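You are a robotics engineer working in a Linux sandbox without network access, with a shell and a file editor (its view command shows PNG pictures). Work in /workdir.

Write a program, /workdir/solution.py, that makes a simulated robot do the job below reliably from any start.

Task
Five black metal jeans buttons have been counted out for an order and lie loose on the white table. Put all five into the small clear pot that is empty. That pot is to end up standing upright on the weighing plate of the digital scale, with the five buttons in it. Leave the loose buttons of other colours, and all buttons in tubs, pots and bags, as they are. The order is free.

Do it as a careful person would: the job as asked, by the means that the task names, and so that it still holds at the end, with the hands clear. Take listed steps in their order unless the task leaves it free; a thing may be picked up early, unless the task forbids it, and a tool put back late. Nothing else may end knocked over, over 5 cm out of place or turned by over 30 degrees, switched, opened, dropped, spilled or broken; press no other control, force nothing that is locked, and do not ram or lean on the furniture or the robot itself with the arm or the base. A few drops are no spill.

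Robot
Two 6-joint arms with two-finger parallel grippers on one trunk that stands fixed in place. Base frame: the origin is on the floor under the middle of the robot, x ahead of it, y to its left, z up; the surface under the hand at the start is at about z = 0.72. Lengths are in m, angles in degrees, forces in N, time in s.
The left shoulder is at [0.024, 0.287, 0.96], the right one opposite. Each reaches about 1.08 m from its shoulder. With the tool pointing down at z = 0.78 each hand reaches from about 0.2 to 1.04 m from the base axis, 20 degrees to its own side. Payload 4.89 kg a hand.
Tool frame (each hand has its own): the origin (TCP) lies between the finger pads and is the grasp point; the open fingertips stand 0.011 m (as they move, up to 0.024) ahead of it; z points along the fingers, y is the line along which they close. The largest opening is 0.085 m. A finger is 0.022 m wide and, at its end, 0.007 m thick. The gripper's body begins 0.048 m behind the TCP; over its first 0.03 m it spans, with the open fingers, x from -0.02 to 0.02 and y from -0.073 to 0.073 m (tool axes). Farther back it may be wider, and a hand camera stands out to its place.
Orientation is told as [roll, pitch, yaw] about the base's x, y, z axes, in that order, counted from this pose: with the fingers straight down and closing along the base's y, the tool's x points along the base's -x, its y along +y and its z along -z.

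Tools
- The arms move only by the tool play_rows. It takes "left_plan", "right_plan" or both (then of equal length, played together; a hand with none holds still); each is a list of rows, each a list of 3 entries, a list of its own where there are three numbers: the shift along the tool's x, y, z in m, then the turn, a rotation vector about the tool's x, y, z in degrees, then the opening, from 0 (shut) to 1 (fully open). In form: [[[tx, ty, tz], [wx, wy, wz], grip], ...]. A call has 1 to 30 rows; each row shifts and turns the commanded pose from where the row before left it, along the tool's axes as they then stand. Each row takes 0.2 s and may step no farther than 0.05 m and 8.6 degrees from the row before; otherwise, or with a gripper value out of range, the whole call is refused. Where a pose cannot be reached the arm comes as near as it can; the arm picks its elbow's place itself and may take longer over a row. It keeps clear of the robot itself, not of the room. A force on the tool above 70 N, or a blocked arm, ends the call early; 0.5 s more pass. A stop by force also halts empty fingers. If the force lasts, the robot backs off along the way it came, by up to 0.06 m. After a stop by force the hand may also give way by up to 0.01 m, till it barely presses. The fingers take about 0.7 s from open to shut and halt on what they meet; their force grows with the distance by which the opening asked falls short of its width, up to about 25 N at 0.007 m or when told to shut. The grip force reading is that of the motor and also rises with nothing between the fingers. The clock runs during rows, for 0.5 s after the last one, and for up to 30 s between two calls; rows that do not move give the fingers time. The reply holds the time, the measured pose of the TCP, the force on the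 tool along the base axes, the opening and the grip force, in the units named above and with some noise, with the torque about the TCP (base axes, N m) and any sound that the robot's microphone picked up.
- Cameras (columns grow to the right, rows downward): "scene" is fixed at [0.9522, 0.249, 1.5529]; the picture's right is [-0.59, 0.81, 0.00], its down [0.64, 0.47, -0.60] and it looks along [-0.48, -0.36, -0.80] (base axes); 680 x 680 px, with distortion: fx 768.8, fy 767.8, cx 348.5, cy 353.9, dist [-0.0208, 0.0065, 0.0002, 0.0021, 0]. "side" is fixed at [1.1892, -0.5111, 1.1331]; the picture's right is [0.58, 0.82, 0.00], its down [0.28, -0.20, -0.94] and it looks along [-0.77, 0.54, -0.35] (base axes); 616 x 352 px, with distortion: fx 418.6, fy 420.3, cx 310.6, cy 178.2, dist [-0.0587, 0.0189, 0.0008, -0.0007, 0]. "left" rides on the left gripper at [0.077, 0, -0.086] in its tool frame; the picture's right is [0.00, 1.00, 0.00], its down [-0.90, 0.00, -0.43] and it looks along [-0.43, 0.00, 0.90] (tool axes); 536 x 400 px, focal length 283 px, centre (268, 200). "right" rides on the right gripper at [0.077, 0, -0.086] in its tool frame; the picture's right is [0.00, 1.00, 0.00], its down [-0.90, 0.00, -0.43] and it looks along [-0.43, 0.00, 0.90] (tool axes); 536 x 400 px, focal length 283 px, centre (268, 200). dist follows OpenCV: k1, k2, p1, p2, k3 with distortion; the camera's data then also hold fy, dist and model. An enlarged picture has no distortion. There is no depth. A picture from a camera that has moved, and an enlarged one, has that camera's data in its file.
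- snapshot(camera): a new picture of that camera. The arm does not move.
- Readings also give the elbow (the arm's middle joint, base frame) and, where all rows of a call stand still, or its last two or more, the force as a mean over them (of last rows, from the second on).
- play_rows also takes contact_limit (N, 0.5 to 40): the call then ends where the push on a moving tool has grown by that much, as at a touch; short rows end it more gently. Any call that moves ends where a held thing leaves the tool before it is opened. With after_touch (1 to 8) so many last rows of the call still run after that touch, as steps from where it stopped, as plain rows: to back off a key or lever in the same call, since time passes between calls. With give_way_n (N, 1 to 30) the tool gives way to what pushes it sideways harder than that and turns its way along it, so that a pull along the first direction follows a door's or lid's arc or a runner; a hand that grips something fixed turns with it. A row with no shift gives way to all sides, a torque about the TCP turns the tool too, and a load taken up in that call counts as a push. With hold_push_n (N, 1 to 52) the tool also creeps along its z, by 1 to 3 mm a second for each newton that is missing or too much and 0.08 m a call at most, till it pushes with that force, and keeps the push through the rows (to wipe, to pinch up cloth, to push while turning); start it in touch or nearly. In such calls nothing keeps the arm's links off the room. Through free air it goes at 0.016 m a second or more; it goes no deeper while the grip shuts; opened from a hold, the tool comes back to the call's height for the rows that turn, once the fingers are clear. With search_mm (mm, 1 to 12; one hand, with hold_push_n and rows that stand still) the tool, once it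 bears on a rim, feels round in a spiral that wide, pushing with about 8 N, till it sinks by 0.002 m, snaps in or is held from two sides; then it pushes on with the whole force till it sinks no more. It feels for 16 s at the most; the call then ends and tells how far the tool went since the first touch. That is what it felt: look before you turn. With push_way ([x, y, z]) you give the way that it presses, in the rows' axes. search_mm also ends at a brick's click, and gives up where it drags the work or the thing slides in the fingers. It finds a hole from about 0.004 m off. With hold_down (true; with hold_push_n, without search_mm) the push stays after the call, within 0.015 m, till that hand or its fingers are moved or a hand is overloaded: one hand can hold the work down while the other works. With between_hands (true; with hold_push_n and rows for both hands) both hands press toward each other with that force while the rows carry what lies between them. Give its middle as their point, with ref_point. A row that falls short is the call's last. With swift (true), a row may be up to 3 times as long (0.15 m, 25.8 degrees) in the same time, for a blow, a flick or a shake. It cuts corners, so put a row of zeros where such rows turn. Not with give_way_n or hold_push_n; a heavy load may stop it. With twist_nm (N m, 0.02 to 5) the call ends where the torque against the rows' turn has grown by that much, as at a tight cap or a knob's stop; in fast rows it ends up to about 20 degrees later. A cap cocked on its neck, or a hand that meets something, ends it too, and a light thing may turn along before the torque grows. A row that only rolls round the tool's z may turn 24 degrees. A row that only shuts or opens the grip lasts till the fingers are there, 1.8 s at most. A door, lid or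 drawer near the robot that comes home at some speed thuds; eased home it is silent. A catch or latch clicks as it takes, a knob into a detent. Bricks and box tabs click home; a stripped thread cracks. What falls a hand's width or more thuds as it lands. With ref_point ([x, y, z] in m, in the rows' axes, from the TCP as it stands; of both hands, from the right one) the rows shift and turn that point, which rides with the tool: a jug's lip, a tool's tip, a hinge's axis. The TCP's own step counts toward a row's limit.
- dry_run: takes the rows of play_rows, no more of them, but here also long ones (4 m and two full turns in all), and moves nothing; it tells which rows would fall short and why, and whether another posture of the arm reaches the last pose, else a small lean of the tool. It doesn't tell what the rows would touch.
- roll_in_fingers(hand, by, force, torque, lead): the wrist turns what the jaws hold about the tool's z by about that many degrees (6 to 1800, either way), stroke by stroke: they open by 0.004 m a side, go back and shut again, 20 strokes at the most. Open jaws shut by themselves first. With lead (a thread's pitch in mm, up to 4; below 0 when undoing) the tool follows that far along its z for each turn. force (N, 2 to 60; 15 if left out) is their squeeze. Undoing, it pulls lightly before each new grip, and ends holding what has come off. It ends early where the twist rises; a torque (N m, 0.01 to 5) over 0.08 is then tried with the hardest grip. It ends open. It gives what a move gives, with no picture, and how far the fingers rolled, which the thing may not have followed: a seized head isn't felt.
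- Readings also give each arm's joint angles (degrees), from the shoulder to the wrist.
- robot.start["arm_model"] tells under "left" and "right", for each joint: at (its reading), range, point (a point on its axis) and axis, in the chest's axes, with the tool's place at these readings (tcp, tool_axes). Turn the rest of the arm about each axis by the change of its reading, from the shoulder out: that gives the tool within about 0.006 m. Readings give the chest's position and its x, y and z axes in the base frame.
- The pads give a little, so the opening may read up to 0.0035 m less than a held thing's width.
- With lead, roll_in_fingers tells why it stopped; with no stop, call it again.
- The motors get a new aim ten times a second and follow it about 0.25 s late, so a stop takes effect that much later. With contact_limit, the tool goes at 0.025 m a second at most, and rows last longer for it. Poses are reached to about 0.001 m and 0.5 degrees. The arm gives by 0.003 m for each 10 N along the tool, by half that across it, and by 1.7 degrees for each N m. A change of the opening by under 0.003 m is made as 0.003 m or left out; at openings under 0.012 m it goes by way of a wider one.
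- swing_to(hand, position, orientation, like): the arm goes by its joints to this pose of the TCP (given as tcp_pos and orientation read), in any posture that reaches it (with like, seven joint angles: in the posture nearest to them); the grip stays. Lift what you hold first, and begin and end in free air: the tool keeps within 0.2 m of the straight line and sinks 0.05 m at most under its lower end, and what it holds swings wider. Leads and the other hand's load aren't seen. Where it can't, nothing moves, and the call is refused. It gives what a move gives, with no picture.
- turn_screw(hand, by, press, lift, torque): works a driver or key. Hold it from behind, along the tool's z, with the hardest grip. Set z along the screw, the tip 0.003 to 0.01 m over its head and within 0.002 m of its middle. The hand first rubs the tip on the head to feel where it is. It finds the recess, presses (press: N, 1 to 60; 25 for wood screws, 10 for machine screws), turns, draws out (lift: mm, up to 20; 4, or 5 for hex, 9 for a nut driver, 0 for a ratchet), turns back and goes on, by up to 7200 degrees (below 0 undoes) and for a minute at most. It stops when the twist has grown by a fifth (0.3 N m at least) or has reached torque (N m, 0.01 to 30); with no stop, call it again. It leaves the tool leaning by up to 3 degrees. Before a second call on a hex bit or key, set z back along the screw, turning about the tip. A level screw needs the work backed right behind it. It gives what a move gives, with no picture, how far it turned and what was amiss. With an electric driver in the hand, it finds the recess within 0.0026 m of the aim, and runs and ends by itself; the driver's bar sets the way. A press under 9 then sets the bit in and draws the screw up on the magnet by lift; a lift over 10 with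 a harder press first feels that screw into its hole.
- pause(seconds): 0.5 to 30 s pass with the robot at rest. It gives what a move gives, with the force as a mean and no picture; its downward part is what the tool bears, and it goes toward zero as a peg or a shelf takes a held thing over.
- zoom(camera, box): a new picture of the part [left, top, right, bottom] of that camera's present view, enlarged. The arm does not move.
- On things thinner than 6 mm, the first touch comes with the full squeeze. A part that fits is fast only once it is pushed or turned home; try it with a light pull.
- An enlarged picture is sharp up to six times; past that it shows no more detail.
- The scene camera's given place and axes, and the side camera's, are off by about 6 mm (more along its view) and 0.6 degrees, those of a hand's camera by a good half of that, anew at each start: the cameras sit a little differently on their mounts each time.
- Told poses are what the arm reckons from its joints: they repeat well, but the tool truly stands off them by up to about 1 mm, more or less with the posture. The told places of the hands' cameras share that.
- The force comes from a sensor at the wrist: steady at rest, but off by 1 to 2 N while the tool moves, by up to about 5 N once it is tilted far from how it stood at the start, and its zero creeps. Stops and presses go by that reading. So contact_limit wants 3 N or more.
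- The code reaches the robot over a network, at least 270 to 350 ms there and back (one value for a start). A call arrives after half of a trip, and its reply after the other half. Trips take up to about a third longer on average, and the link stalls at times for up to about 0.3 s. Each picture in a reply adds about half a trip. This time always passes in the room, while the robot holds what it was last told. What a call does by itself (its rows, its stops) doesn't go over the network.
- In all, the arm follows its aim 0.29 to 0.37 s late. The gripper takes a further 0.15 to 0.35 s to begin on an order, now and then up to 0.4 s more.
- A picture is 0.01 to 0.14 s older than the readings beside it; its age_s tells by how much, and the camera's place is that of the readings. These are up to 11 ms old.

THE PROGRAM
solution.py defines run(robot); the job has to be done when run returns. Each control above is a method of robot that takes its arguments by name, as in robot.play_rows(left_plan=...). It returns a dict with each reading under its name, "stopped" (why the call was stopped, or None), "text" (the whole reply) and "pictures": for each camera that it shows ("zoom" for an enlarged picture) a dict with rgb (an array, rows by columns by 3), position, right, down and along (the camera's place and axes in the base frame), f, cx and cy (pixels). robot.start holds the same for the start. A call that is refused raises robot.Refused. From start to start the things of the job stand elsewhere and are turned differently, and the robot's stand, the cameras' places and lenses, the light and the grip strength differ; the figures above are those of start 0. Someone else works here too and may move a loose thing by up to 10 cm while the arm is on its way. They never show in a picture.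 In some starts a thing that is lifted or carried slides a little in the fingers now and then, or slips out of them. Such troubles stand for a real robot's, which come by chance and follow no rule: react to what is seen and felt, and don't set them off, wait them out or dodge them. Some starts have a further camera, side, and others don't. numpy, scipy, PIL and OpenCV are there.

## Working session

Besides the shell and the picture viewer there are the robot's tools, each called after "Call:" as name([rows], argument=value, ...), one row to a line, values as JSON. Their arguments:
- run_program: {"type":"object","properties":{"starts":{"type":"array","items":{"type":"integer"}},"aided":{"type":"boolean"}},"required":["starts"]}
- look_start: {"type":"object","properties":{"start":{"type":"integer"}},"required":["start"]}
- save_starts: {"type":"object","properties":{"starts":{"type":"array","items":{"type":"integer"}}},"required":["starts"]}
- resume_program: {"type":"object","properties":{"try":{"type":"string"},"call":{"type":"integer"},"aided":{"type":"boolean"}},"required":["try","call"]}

Start 0 reads:
t: 0.0
left_tcp_pos: [0.5392, 0.1518, 1.0669]
left_orientation: [0.0, 0.0, 0.0]
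left_contact_force: [0.0, 0.0, 0.0]
left_moment: [0.0, 0.0, 0.0]
left_grip_width: 0.0851
left_grasp_force: 0.2
left_joint angles: [15.1, 6.4, 0.0, 94.4, 100.8, 90.0, 15.1]
left_elbow: [0.1038, 0.4008, 1.382]
right_tcp_pos: [0.4867, -0.2769, 1.0667]
right_orientation: [0.0, 0.0, 0.0]
right_contact_force: [0.0, 0.0, 0.0]
right_moment: [0.0, 0.0, 0.0]
right_grip_width: 0.0851
right_grasp_force: 0.2
right_joint angles: [1.2, -7.5, 0.0, 108.2, 100.7, 90.0, 1.2]
right_elbow: [0.0039, -0.414, 1.381]
chest position: [0.0001, 0.0001, 0.9601]
chest axes: [[1.0, 0.0, 0.0], [0.0, 1.0, 0.0], [0.0, 0.0, 1.0]]
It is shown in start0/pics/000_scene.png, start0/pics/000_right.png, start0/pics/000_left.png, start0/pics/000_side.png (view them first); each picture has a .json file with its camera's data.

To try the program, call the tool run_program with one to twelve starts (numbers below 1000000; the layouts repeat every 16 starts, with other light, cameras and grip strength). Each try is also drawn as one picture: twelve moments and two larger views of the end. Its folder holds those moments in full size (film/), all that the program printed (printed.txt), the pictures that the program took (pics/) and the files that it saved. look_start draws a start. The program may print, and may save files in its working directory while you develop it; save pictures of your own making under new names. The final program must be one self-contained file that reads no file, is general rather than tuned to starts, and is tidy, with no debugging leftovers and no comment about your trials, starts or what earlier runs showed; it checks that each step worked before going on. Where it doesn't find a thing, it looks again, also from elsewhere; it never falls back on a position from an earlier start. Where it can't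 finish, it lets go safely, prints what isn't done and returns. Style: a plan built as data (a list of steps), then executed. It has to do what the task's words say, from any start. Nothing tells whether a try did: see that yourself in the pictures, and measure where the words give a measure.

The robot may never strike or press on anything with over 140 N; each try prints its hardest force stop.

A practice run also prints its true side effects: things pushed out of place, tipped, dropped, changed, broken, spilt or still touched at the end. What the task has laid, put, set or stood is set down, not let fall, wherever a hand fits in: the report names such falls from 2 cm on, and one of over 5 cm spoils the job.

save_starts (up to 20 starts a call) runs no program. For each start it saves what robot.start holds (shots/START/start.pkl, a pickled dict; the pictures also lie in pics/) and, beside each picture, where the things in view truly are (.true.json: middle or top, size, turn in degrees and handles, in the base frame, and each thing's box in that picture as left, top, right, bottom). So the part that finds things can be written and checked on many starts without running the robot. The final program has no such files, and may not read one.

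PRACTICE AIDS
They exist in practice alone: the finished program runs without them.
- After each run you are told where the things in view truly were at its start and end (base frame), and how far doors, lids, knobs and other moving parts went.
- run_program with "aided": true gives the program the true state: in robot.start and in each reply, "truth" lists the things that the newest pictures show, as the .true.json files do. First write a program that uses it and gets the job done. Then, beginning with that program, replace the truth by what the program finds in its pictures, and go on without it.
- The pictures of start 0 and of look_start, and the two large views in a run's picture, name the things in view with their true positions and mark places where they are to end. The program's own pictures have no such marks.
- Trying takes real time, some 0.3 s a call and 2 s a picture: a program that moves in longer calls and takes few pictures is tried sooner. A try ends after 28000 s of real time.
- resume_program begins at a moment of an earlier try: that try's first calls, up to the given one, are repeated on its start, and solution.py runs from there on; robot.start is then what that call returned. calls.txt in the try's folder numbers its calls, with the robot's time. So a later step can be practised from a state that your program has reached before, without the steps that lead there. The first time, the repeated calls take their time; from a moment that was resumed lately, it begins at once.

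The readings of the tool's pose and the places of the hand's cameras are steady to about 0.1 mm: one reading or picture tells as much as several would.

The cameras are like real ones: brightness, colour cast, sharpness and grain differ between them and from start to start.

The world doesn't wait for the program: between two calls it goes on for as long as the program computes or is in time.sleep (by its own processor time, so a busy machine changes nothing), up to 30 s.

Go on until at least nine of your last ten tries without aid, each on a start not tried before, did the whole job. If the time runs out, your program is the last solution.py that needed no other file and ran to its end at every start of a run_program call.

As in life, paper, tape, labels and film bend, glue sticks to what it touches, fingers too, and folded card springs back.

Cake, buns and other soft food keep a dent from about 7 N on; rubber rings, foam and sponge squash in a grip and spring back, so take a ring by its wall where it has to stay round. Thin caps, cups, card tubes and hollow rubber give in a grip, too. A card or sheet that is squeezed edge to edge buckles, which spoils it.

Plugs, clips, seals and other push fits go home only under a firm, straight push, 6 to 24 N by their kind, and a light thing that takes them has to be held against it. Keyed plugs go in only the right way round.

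```bash
cd /workdir; ls -laR . | head -50; cat start0/pics/*.json; nproc; free -g; python3 -c "import cv2, scipy, numpy; print(cv2.__version__, scipy.__version__, numpy.__version__)"; pip list 2>/dev/null
```

```text
.:
total 16
drwxr-xr-x  4 agent agent 4096 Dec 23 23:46 .
drwxr-xr-x 22 root  root  4096 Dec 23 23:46 ..
drwxr-xr-x  2 agent agent 4096 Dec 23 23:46 pics
drwxr-xr-x  3 agent agent 4096 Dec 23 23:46 start0

./pics:
total 8
drwxr-xr-x 2 agent agent 4096 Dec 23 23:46 .
drwxr-xr-x 4 agent agent 4096 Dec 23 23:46 ..

./start0:
total 12
drwxr-xr-x 3 agent agent 4096 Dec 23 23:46 .
drwxr-xr-x 4 agent agent 4096 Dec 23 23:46 ..
drwxr-xr-x 2 agent agent 4096 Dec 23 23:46 pics

./start0/pics:
total 1424
drwxr-xr-x 2 agent agent   4096 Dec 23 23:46 .
drwxr-xr-x 3 agent agent   4096 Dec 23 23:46 ..
-rw-r--r-- 1 agent agent    196 Jan  1  1970 000_left.json
-rw-r--r-- 1 agent agent 271844 Jan  1  1970 000_left.png
-rw-r--r-- 1 agent agent    196 Jan  1  1970 000_right.json
-rw-r--r-- 1 agent agent 276149 Jan  1  1970 000_right.png
-rw-r--r-- 1 agent agent    274 Jan  1  1970 000_scene.json
-rw-r--r-- 1 agent agent 551333 Jan  1  1970 000_scene.png
-rw-r--r-- 1 agent agent    274 Jan  1  1970 000_side.json
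-rw-r--r-- 1 agent agent 323589 Jan  1  1970 000_side.png
{"position": [0.4626, 0.1508, 1.1526], "right": [0.0003, 1.0, -0.0019], "down": [0.9026, 0.0005, 0.4306], "along": [0.4306, -0.0018, -0.9026], "f": 283.4, "cx": 268.0, "cy": 200.0, "age_s": 0.048}{"position": [0.4097, -0.2772, 1.152], "right": [0.0002, 1.0, -0.0011], "down": [0.9026, 0.0002, 0.4305], "along": [0.4305, -0.0011, -0.9026], "f": 283.4, "cx": 268.0, "cy": 200.0, "age_s": 0.016}{"position": [0.9522, 0.249, 1.5529], "right": [-0.5925, 0.8056, 0.0], "down": [0.6447, 0.4742, -0.5996], "along": [-0.483, -0.3553, -0.8003], "f": 768.8, "cx": 348.5, "cy": 353.9, "fy": 767.8, "dist": [-0.0208, 0.0065, 0.0002, 0.0021, 0], "model": "radial", "age_s": 0.068}{"position": [1.1892, -0.5111, 1.1331], "right": [0.5781, 0.816, 0.0], "down": [0.2837, -0.201, -0.9376], "along": [-0.7651, 0.542, -0.3477], "f": 418.6, "cx": 310.6, "cy": 178.2, "fy": 420.3, "dist": [-0.0587, 0.0189, 0.0008, -0.0007, 0], "model": "radial", "age_s": 0.085}2
               total        used        free      shared  buff/cache   available
Mem:               3           0           3           0           0           3
Swap:              0           0           0
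4.12.0 1.16.1 2.3.5
```

View /workdir/start0/pics/000_scene.png

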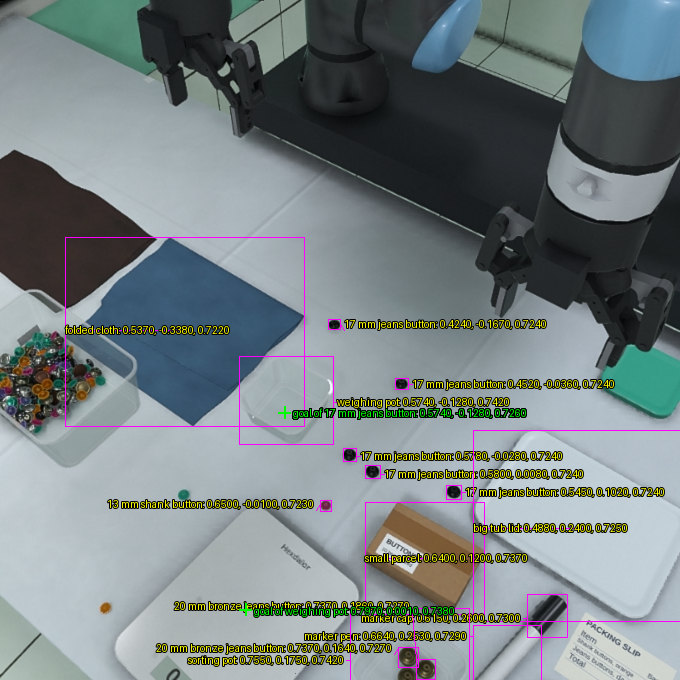

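View /workdir/start0/pics/000_right.png

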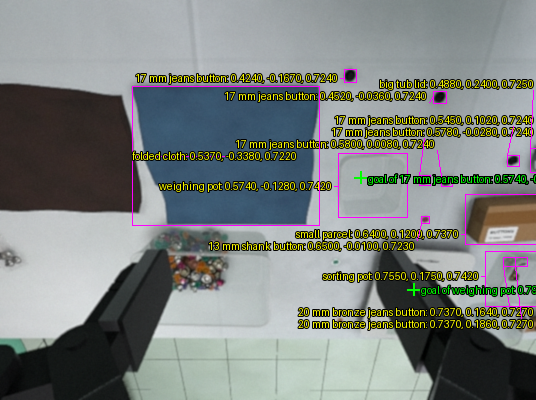

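View /workdir/start0/pics/000_left.png

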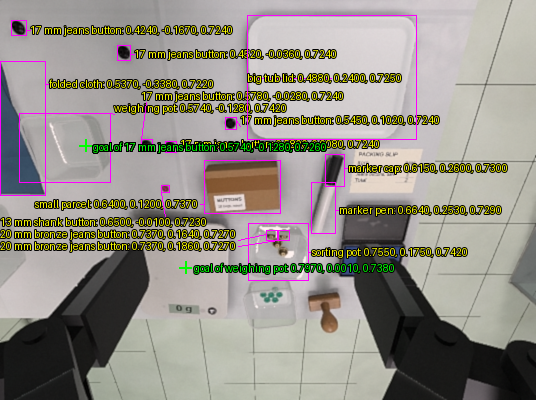

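View /workdir/start0/pics/000_side.png

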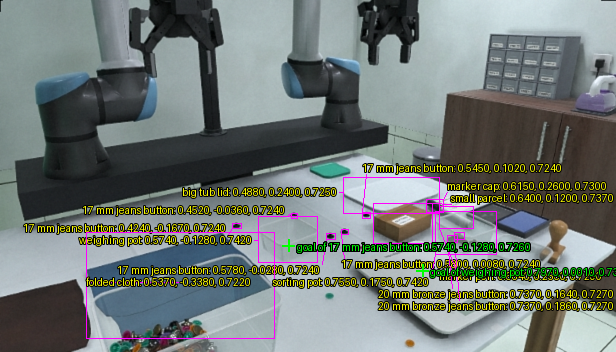

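Call:
save_starts(starts=[0,1,2,3,4,5,6,7,8,9,10,11,12,13,14,15])

```text
shots/0: start.pkl, pics/000_scene.true.json, pics/000_right.true.json, pics/000_left.true.json, pics/000_side.true.json
shots/1: start.pkl, pics/000_scene.true.json, pics/000_right.true.json, pics/000_left.true.json, pics/000_side.true.json
shots/2: start.pkl, pics/000_scene.true.json, pics/000_right.true.json, pics/000_left.true.json, pics/000_side.true.json
shots/3: start.pkl, pics/000_scene.true.json, pics/000_right.true.json, pics/000_left.true.json, pics/000_side.true.json
shots/4: start.pkl, pics/000_scene.true.json, pics/000_right.true.json, pics/000_left.true.json, pics/000_side.true.json
shots/5: start.pkl, pics/000_scene.true.json, pics/000_right.true.json, pics/000_left.true.json, pics/000_side.true.json
shots/6: start.pkl, pics/000_scene.true.json, pics/000_right.true.json, pics/000_left.true.json, pics/000_side.true.json
shots/7: start.pkl, pics/000_scene.true.json, pics/000_right.true.json, pics/000_left.true.json, pics/000_side.true.json
shots/8: start.pkl, pics/000_scene.true.json, pics/000_right.true.json, pics/000_left.true.json, pics/000_side.true.json
shots/9: start.pkl, pics/000_scene.true.json, pics/000_right.true.json, pics/000_left.true.json, pics/000_side.true.json
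shots/10: start.pkl, pics/000_scene.true.json, pics/000_right.true.json, pics/000_left.true.json, pics/000_side.true.json
shots/11: start.pkl, pics/000_scene.true.json, pics/000_right.true.json, pics/000_left.true.json, pics/000_side.true.json
shots/12: start.pkl, pics/000_scene.true.json, pics/000_right.true.json, pics/000_left.true.json, pics/000_side.true.json
shots/13: start.pkl, pics/000_scene.true.json, pics/000_right.true.json, pics/000_left.true.json, pics/000_side.true.json
shots/14: start.pkl, pics/000_scene.true.json, pics/000_right.true.json, pics/000_left.true.json, pics/000_side.true.json
shots/15: start.pkl, pics/000_scene.true.json, pics/000_right.true.json, pics/000_left.true.json, pics/000_side.true.json
```

```bash
cd /workdir; ls -R shots/0; cat shots/0/pics/000_scene.true.json; echo; python3 -c "
import pickle
s=pickle.load(open('shots/0/start.pkl','rb'))
for k,v in s.items():
    if k=='pictures':
        for c,p in v.items(): print(c,{a:(b if a!='rgb' else b.shape) for a,b in p.items()})
    else: print(k,':',v)
"
```

```text
shots/0:
pics
start.pkl

shots/0/pics:
000_left.json
000_left.png
000_left.true.json
000_right.json
000_right.png
000_right.true.json
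000_scene.json
000_scene.png
000_scene.true.json
000_side.json
000_side.png
000_side.true.json
{"time_s": 0.0, "things": [{"name": "17 mm jeans button", "centre": [0.452, -0.036, 0.724], "size": [0.017, 0.016, 0.008], "yaw": 148.0, "tilt": 0, "foot_top_z": [0.72, 0.728], "box": [395, 378, 408, 389]}, {"name": "weighing pot", "centre": [0.574, -0.128, 0.742], "size": [0.094, 0.094, 0.045], "yaw": -176.0, "tilt": 0, "foot_top_z": [0.72, 0.765], "box": [239, 356, 333, 444]}, {"name": "17 mm jeans button", "centre": [0.58, 0.008, 0.724], "size": [0.017, 0.016, 0.008], "yaw": -17.0, "tilt": 0, "foot_top_z": [0.72, 0.728], "box": [365, 465, 380, 478]}, {"name": "17 mm jeans button", "centre": [0.424, -0.167, 0.724], "size": [0.017, 0.016, 0.008], "yaw": -175.0, "tilt": 0, "foot_top_z": [0.72, 0.728], "box": [328, 319, 340, 329]}, {"name": "17 mm jeans button", "centre": [0.578, -0.028, 0.724], "size": [0.017, 0.016, 0.008], "yaw": 96.0, "tilt": 0, "foot_top_z": [0.72, 0.728], "box": [343, 448, 356, 461]}, {"name": "17 mm jeans button", "centre": [0.545, 0.102, 0.724], "size": [0.017, 0.016, 0.008], "yaw": -90.0, "tilt": 0, "foot_top_z": [0.72, 0.728], "box": [446, 485, 461, 499]}, {"name": "digital scale pan", "top": [0.797, 0.001, 0.738], "size": [0.146, 0.14], "yaw": 86.0}, {"name": "small parcel", "centre": [0.64, 0.12, 0.737], "size": [0.11, 0.07, 0.035], "yaw": 94.0, "tilt": 0, "foot_top_z": [0.72, 0.755], "box": [365, 502, 484, 614]}, {"name": "folded cloth", "centre": [0.537, -0.338, 0.722], "corners": [[0.437, -0.21, 0.723], [0.438, -0.469, 0.726], [0.662, -0.456, 0.721], [0.662, -0.213, 0.721]], "top_z": 0.727, "own_corners": [[0.662, -0.456, 0.721], [0.662, -0.213, 0.721], [0.596, -0.212, 0.722], [0.586, -0.464, 0.721]], "lies_open": 0.61, "box": [65, 237, 304, 426]},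 {"name": "big tub lid", "centre": [0.488, 0.24, 0.725], "size": [0.219, 0.156, 0.01], "yaw": 90.0, "tilt": 0, "foot_top_z": [0.72, 0.729], "box": [473, 430, 691, 621]}, {"name": "marker cap", "centre": [0.615, 0.26, 0.73], "size": [0.021, 0.018, 0.046], "yaw": 80.0, "tilt": 90, "foot_top_z": [0.717, 0.743], "box": [527, 594, 567, 637]}, {"name": "marker pen", "centre": [0.664, 0.253, 0.729], "size": [0.018, 0.018, 0.124], "yaw": 80.0, "tilt": 90, "foot_top_z": [0.717, 0.741], "box": [473, 625, 541, 698]}, {"name": "sorting pot", "centre": [0.755, 0.175, 0.742], "size": [0.094, 0.094, 0.045], "yaw": 84.0, "tilt": 0, "foot_top_z": [0.72, 0.765], "box": [350, 608, 469, 710]}, {"name": "20 mm bronze jeans button", "centre": [0.737, 0.164, 0.727], "size": [0.02, 0.019, 0.009], "yaw": -150.0, "tilt": 0, "foot_top_z": [0.723, 0.732], "box": [398, 647, 418, 667]}, {"name": "20 mm bronze jeans button", "centre": [0.737, 0.186, 0.727], "size": [0.02, 0.019, 0.009], "yaw": -98.0, "tilt": 0, "foot_top_z": [0.723, 0.732], "box": [416, 659, 435, 679]}, {"name": "13 mm shank button", "centre": [0.65, -0.01, 0.723], "size": [0.013, 0.012, 0.006], "yaw": 140.0, "tilt": 0, "foot_top_z": [0.72, 0.726], "box": [320, 500, 331, 511]}]}
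stopped : None
text : t: 0.0
left_tcp_pos: [0.5392, 0.1518, 1.0669]
left_orientation: [0.0, 0.0, 0.0]
left_contact_force: [0.0, 0.0, 0.0]
left_moment: [0.0, 0.0, 0.0]
left_grip_width: 0.0851
left_grasp_force: 0.2
left_joint angles: [15.1, 6.4, 0.0, 94.4, 100.8, 90.0, 15.1]
left_elbow: [0.1038, 0.4008, 1.382]
right_tcp_pos: [0.4867, -0.2769, 1.0667]
right_orientation: [0.0, 0.0, 0.0]
right_contact_force: [0.0, 0.0, 0.0]
right_moment: [0.0, 0.0, 0.0]
right_grip_width: 0.0851
right_grasp_force: 0.2
right_joint angles: [1.2, -7.5, 0.0, 108.2, 100.7, 90.0, 1.2]
right_elbow: [0.0039, -0.414, 1.381]
chest position: [0.0001, 0.0001, 0.9601]
chest axes: [[1.0, 0.0, 0.0], [0.0, 1.0, 0.0], [0.0, 0.0, 1.0]]
t : 0.0
left_tcp_pos : [0.5392, 0.1518, 1.0669]
left_orientation : [0.0, 0.0, 0.0]
left_contact_force : [0.0, 0.0, 0.0]
left_moment : [0.0, 0.0, 0.0]
left_grip_width : 0.0851
left_grasp_force : 0.2
left_joint angles : [15.1, 6.4, 0.0, 94.4, 100.8, 90.0, 15.1]
left_elbow : [0.1038, 0.4008, 1.382]
right_tcp_pos : [0.4867, -0.2769, 1.0667]
right_orientation : [0.0, 0.0, 0.0]
right_contact_force : [0.0, 0.0, 0.0]
right_moment : [0.0, 0.0, 0.0]
right_grip_width : 0.0851
right_grasp_force : 0.2
right_joint angles : [1.2, -7.5, 0.0, 108.2, 100.7, 90.0, 1.2]
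right_elbow : [0.0039, -0.414, 1.381]
chest position : [0.0001, 0.0001, 0.9601]
chest axes : [[1.0, 0.0, 0.0], [0.0, 1.0, 0.0], [0.0, 0.0, 1.0]]
scene {'position': array([0.9522, 0.249 , 1.5529]), 'right': array([-0.5925,  0.8056,  0.    ]), 'down': array([ 0.6447,  0.4742, -0.5996]), 'along': array([-0.483 , -0.3553, -0.8003]), 'f': 768.8, 'cx': 348.5, 'cy': 353.9, 'fy': 767.8, 'dist': array([-0.0208,  0.0065,  0.0002,  0.0021,  0.    ]), 'model': 'radial', 'age_s': 0.068, 'rgb': (680, 680, 3)}
right {'position': array([ 0.4097, -0.2772,  1.152 ]), 'right': array([ 2.0e-04,  1.0e+00, -1.1e-03]), 'down': array([9.026e-01, 2.000e-04, 4.305e-01]), 'along': array([ 0.4305, -0.0011, -0.9026]), 'f': 283.4, 'cx': 268.0, 'cy': 200.0, 'age_s': 0.016, 'rgb': (400, 536, 3)}
left {'position': array([0.4626, 0.1508, 1.1526]), 'right': array([ 3.0e-04,  1.0e+00, -1.9e-03]), 'down': array([9.026e-01, 5.000e-04, 4.306e-01]), 'along': array([ 0.4306, -0.0018, -0.9026]), 'f': 283.4, 'cx': 268.0, 'cy': 200.0, 'age_s': 0.048, 'rgb': (400, 536, 3)}
side {'position': array([ 1.1892, -0.5111,  1.1331]), 'right': array([0.5781, 0.816 , 0.    ]), 'down': array([ 0.2837, -0.201 , -0.9376]), 'along': array([-0.7651,  0.542 , -0.3477]), 'f': 418.6, 'cx': 310.6, 'cy': 178.2, 'fy': 420.3, 'dist': array([-0.0587,  0.0189,  0.0008, -0.0007,  0.    ]), 'model': 'radial', 'age_s': 0.085, 'rgb': (352, 616, 3)}
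arm_model : {'left': {'at': [15.1, 6.43, 0.0, 94.36, 100.79, 89.98, 15.1], 'range': [[-170.0, 170.0], [-95.0, 112.0], [0.0, 0.0], [2.0, 164.0], [-66.0, 273.0], [-170.0, 170.0], [-175.0, 175.0]], 'point': [[0.06, 0.42, 0.0], [0.0241, 0.2868, 0.0], [0.0241, 0.2868, 0.0], [0.1041, 0.4008, 0.4223], [0.4759, 0.3005, 0.3489], [0.4428, 0.1779, 0.3489], [0.5394, 0.1519, 0.2489]], 'axis': [[0.0, 0.0, -1.0], [0.2605, 0.9655, 0.0], [0.0, 0.0, 0.0], [0.2605, 0.9655, 0.0], [-0.2605, -0.9655, 0.0], [0.9655, -0.2605, -0.0001], [0.0002, 0.0003, 1.0]], 'slides': [False, False, False, False, False, False, False], 'tcp': [0.5393, 0.1518, 0.1069], 'tool_axes': [[-1.0, -0.0001, 0.0002], [-0.0001, 1.0, -0.0003], [-0.0002, -0.0003, -1.0]]}, 'right': {'at': [1.22, -7.49, 0.0, 108.16, 100.67, 89.98, 1.21], 'range': [[-170.0, 170.0], [-95.0, 112.0], [0.0, 0.0], [2.0, 164.0], [-66.0, 273.0], [-170.0, 170.0], [-175.0, 175.0]], 'point': [[0.06, -0.42, 0.0], [0.0571, -0.282, 0.0], [0.0571, -0.282, 0.0], [0.0045, -0.4142, 0.4214], [0.3896, -0.406, 0.3488], [0.3869, -0.279, 0.3488], [0.4869, -0.2768, 0.2488]], 'axis': [[0.0, 0.0, 1.0], [-0.0213, 0.9998, 0.0], [0.0, 0.0, 0.0], [-0.0213, 0.9998, 0.0], [0.0213, -0.9998, 0.0], [-0.9998, -0.0213, 0.0], [-0.0001, 0.0003, -1.0]], 'slides': [False, False, False, False, False, False, False], 'tcp': [0.4868, -0.2768, 0.1067], 'tool_axes': [[-1.0, -0.0002, 0.0001], [-0.0002, 1.0, 0.0003], [-0.0001, 0.0003, -1.0]]}}
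```

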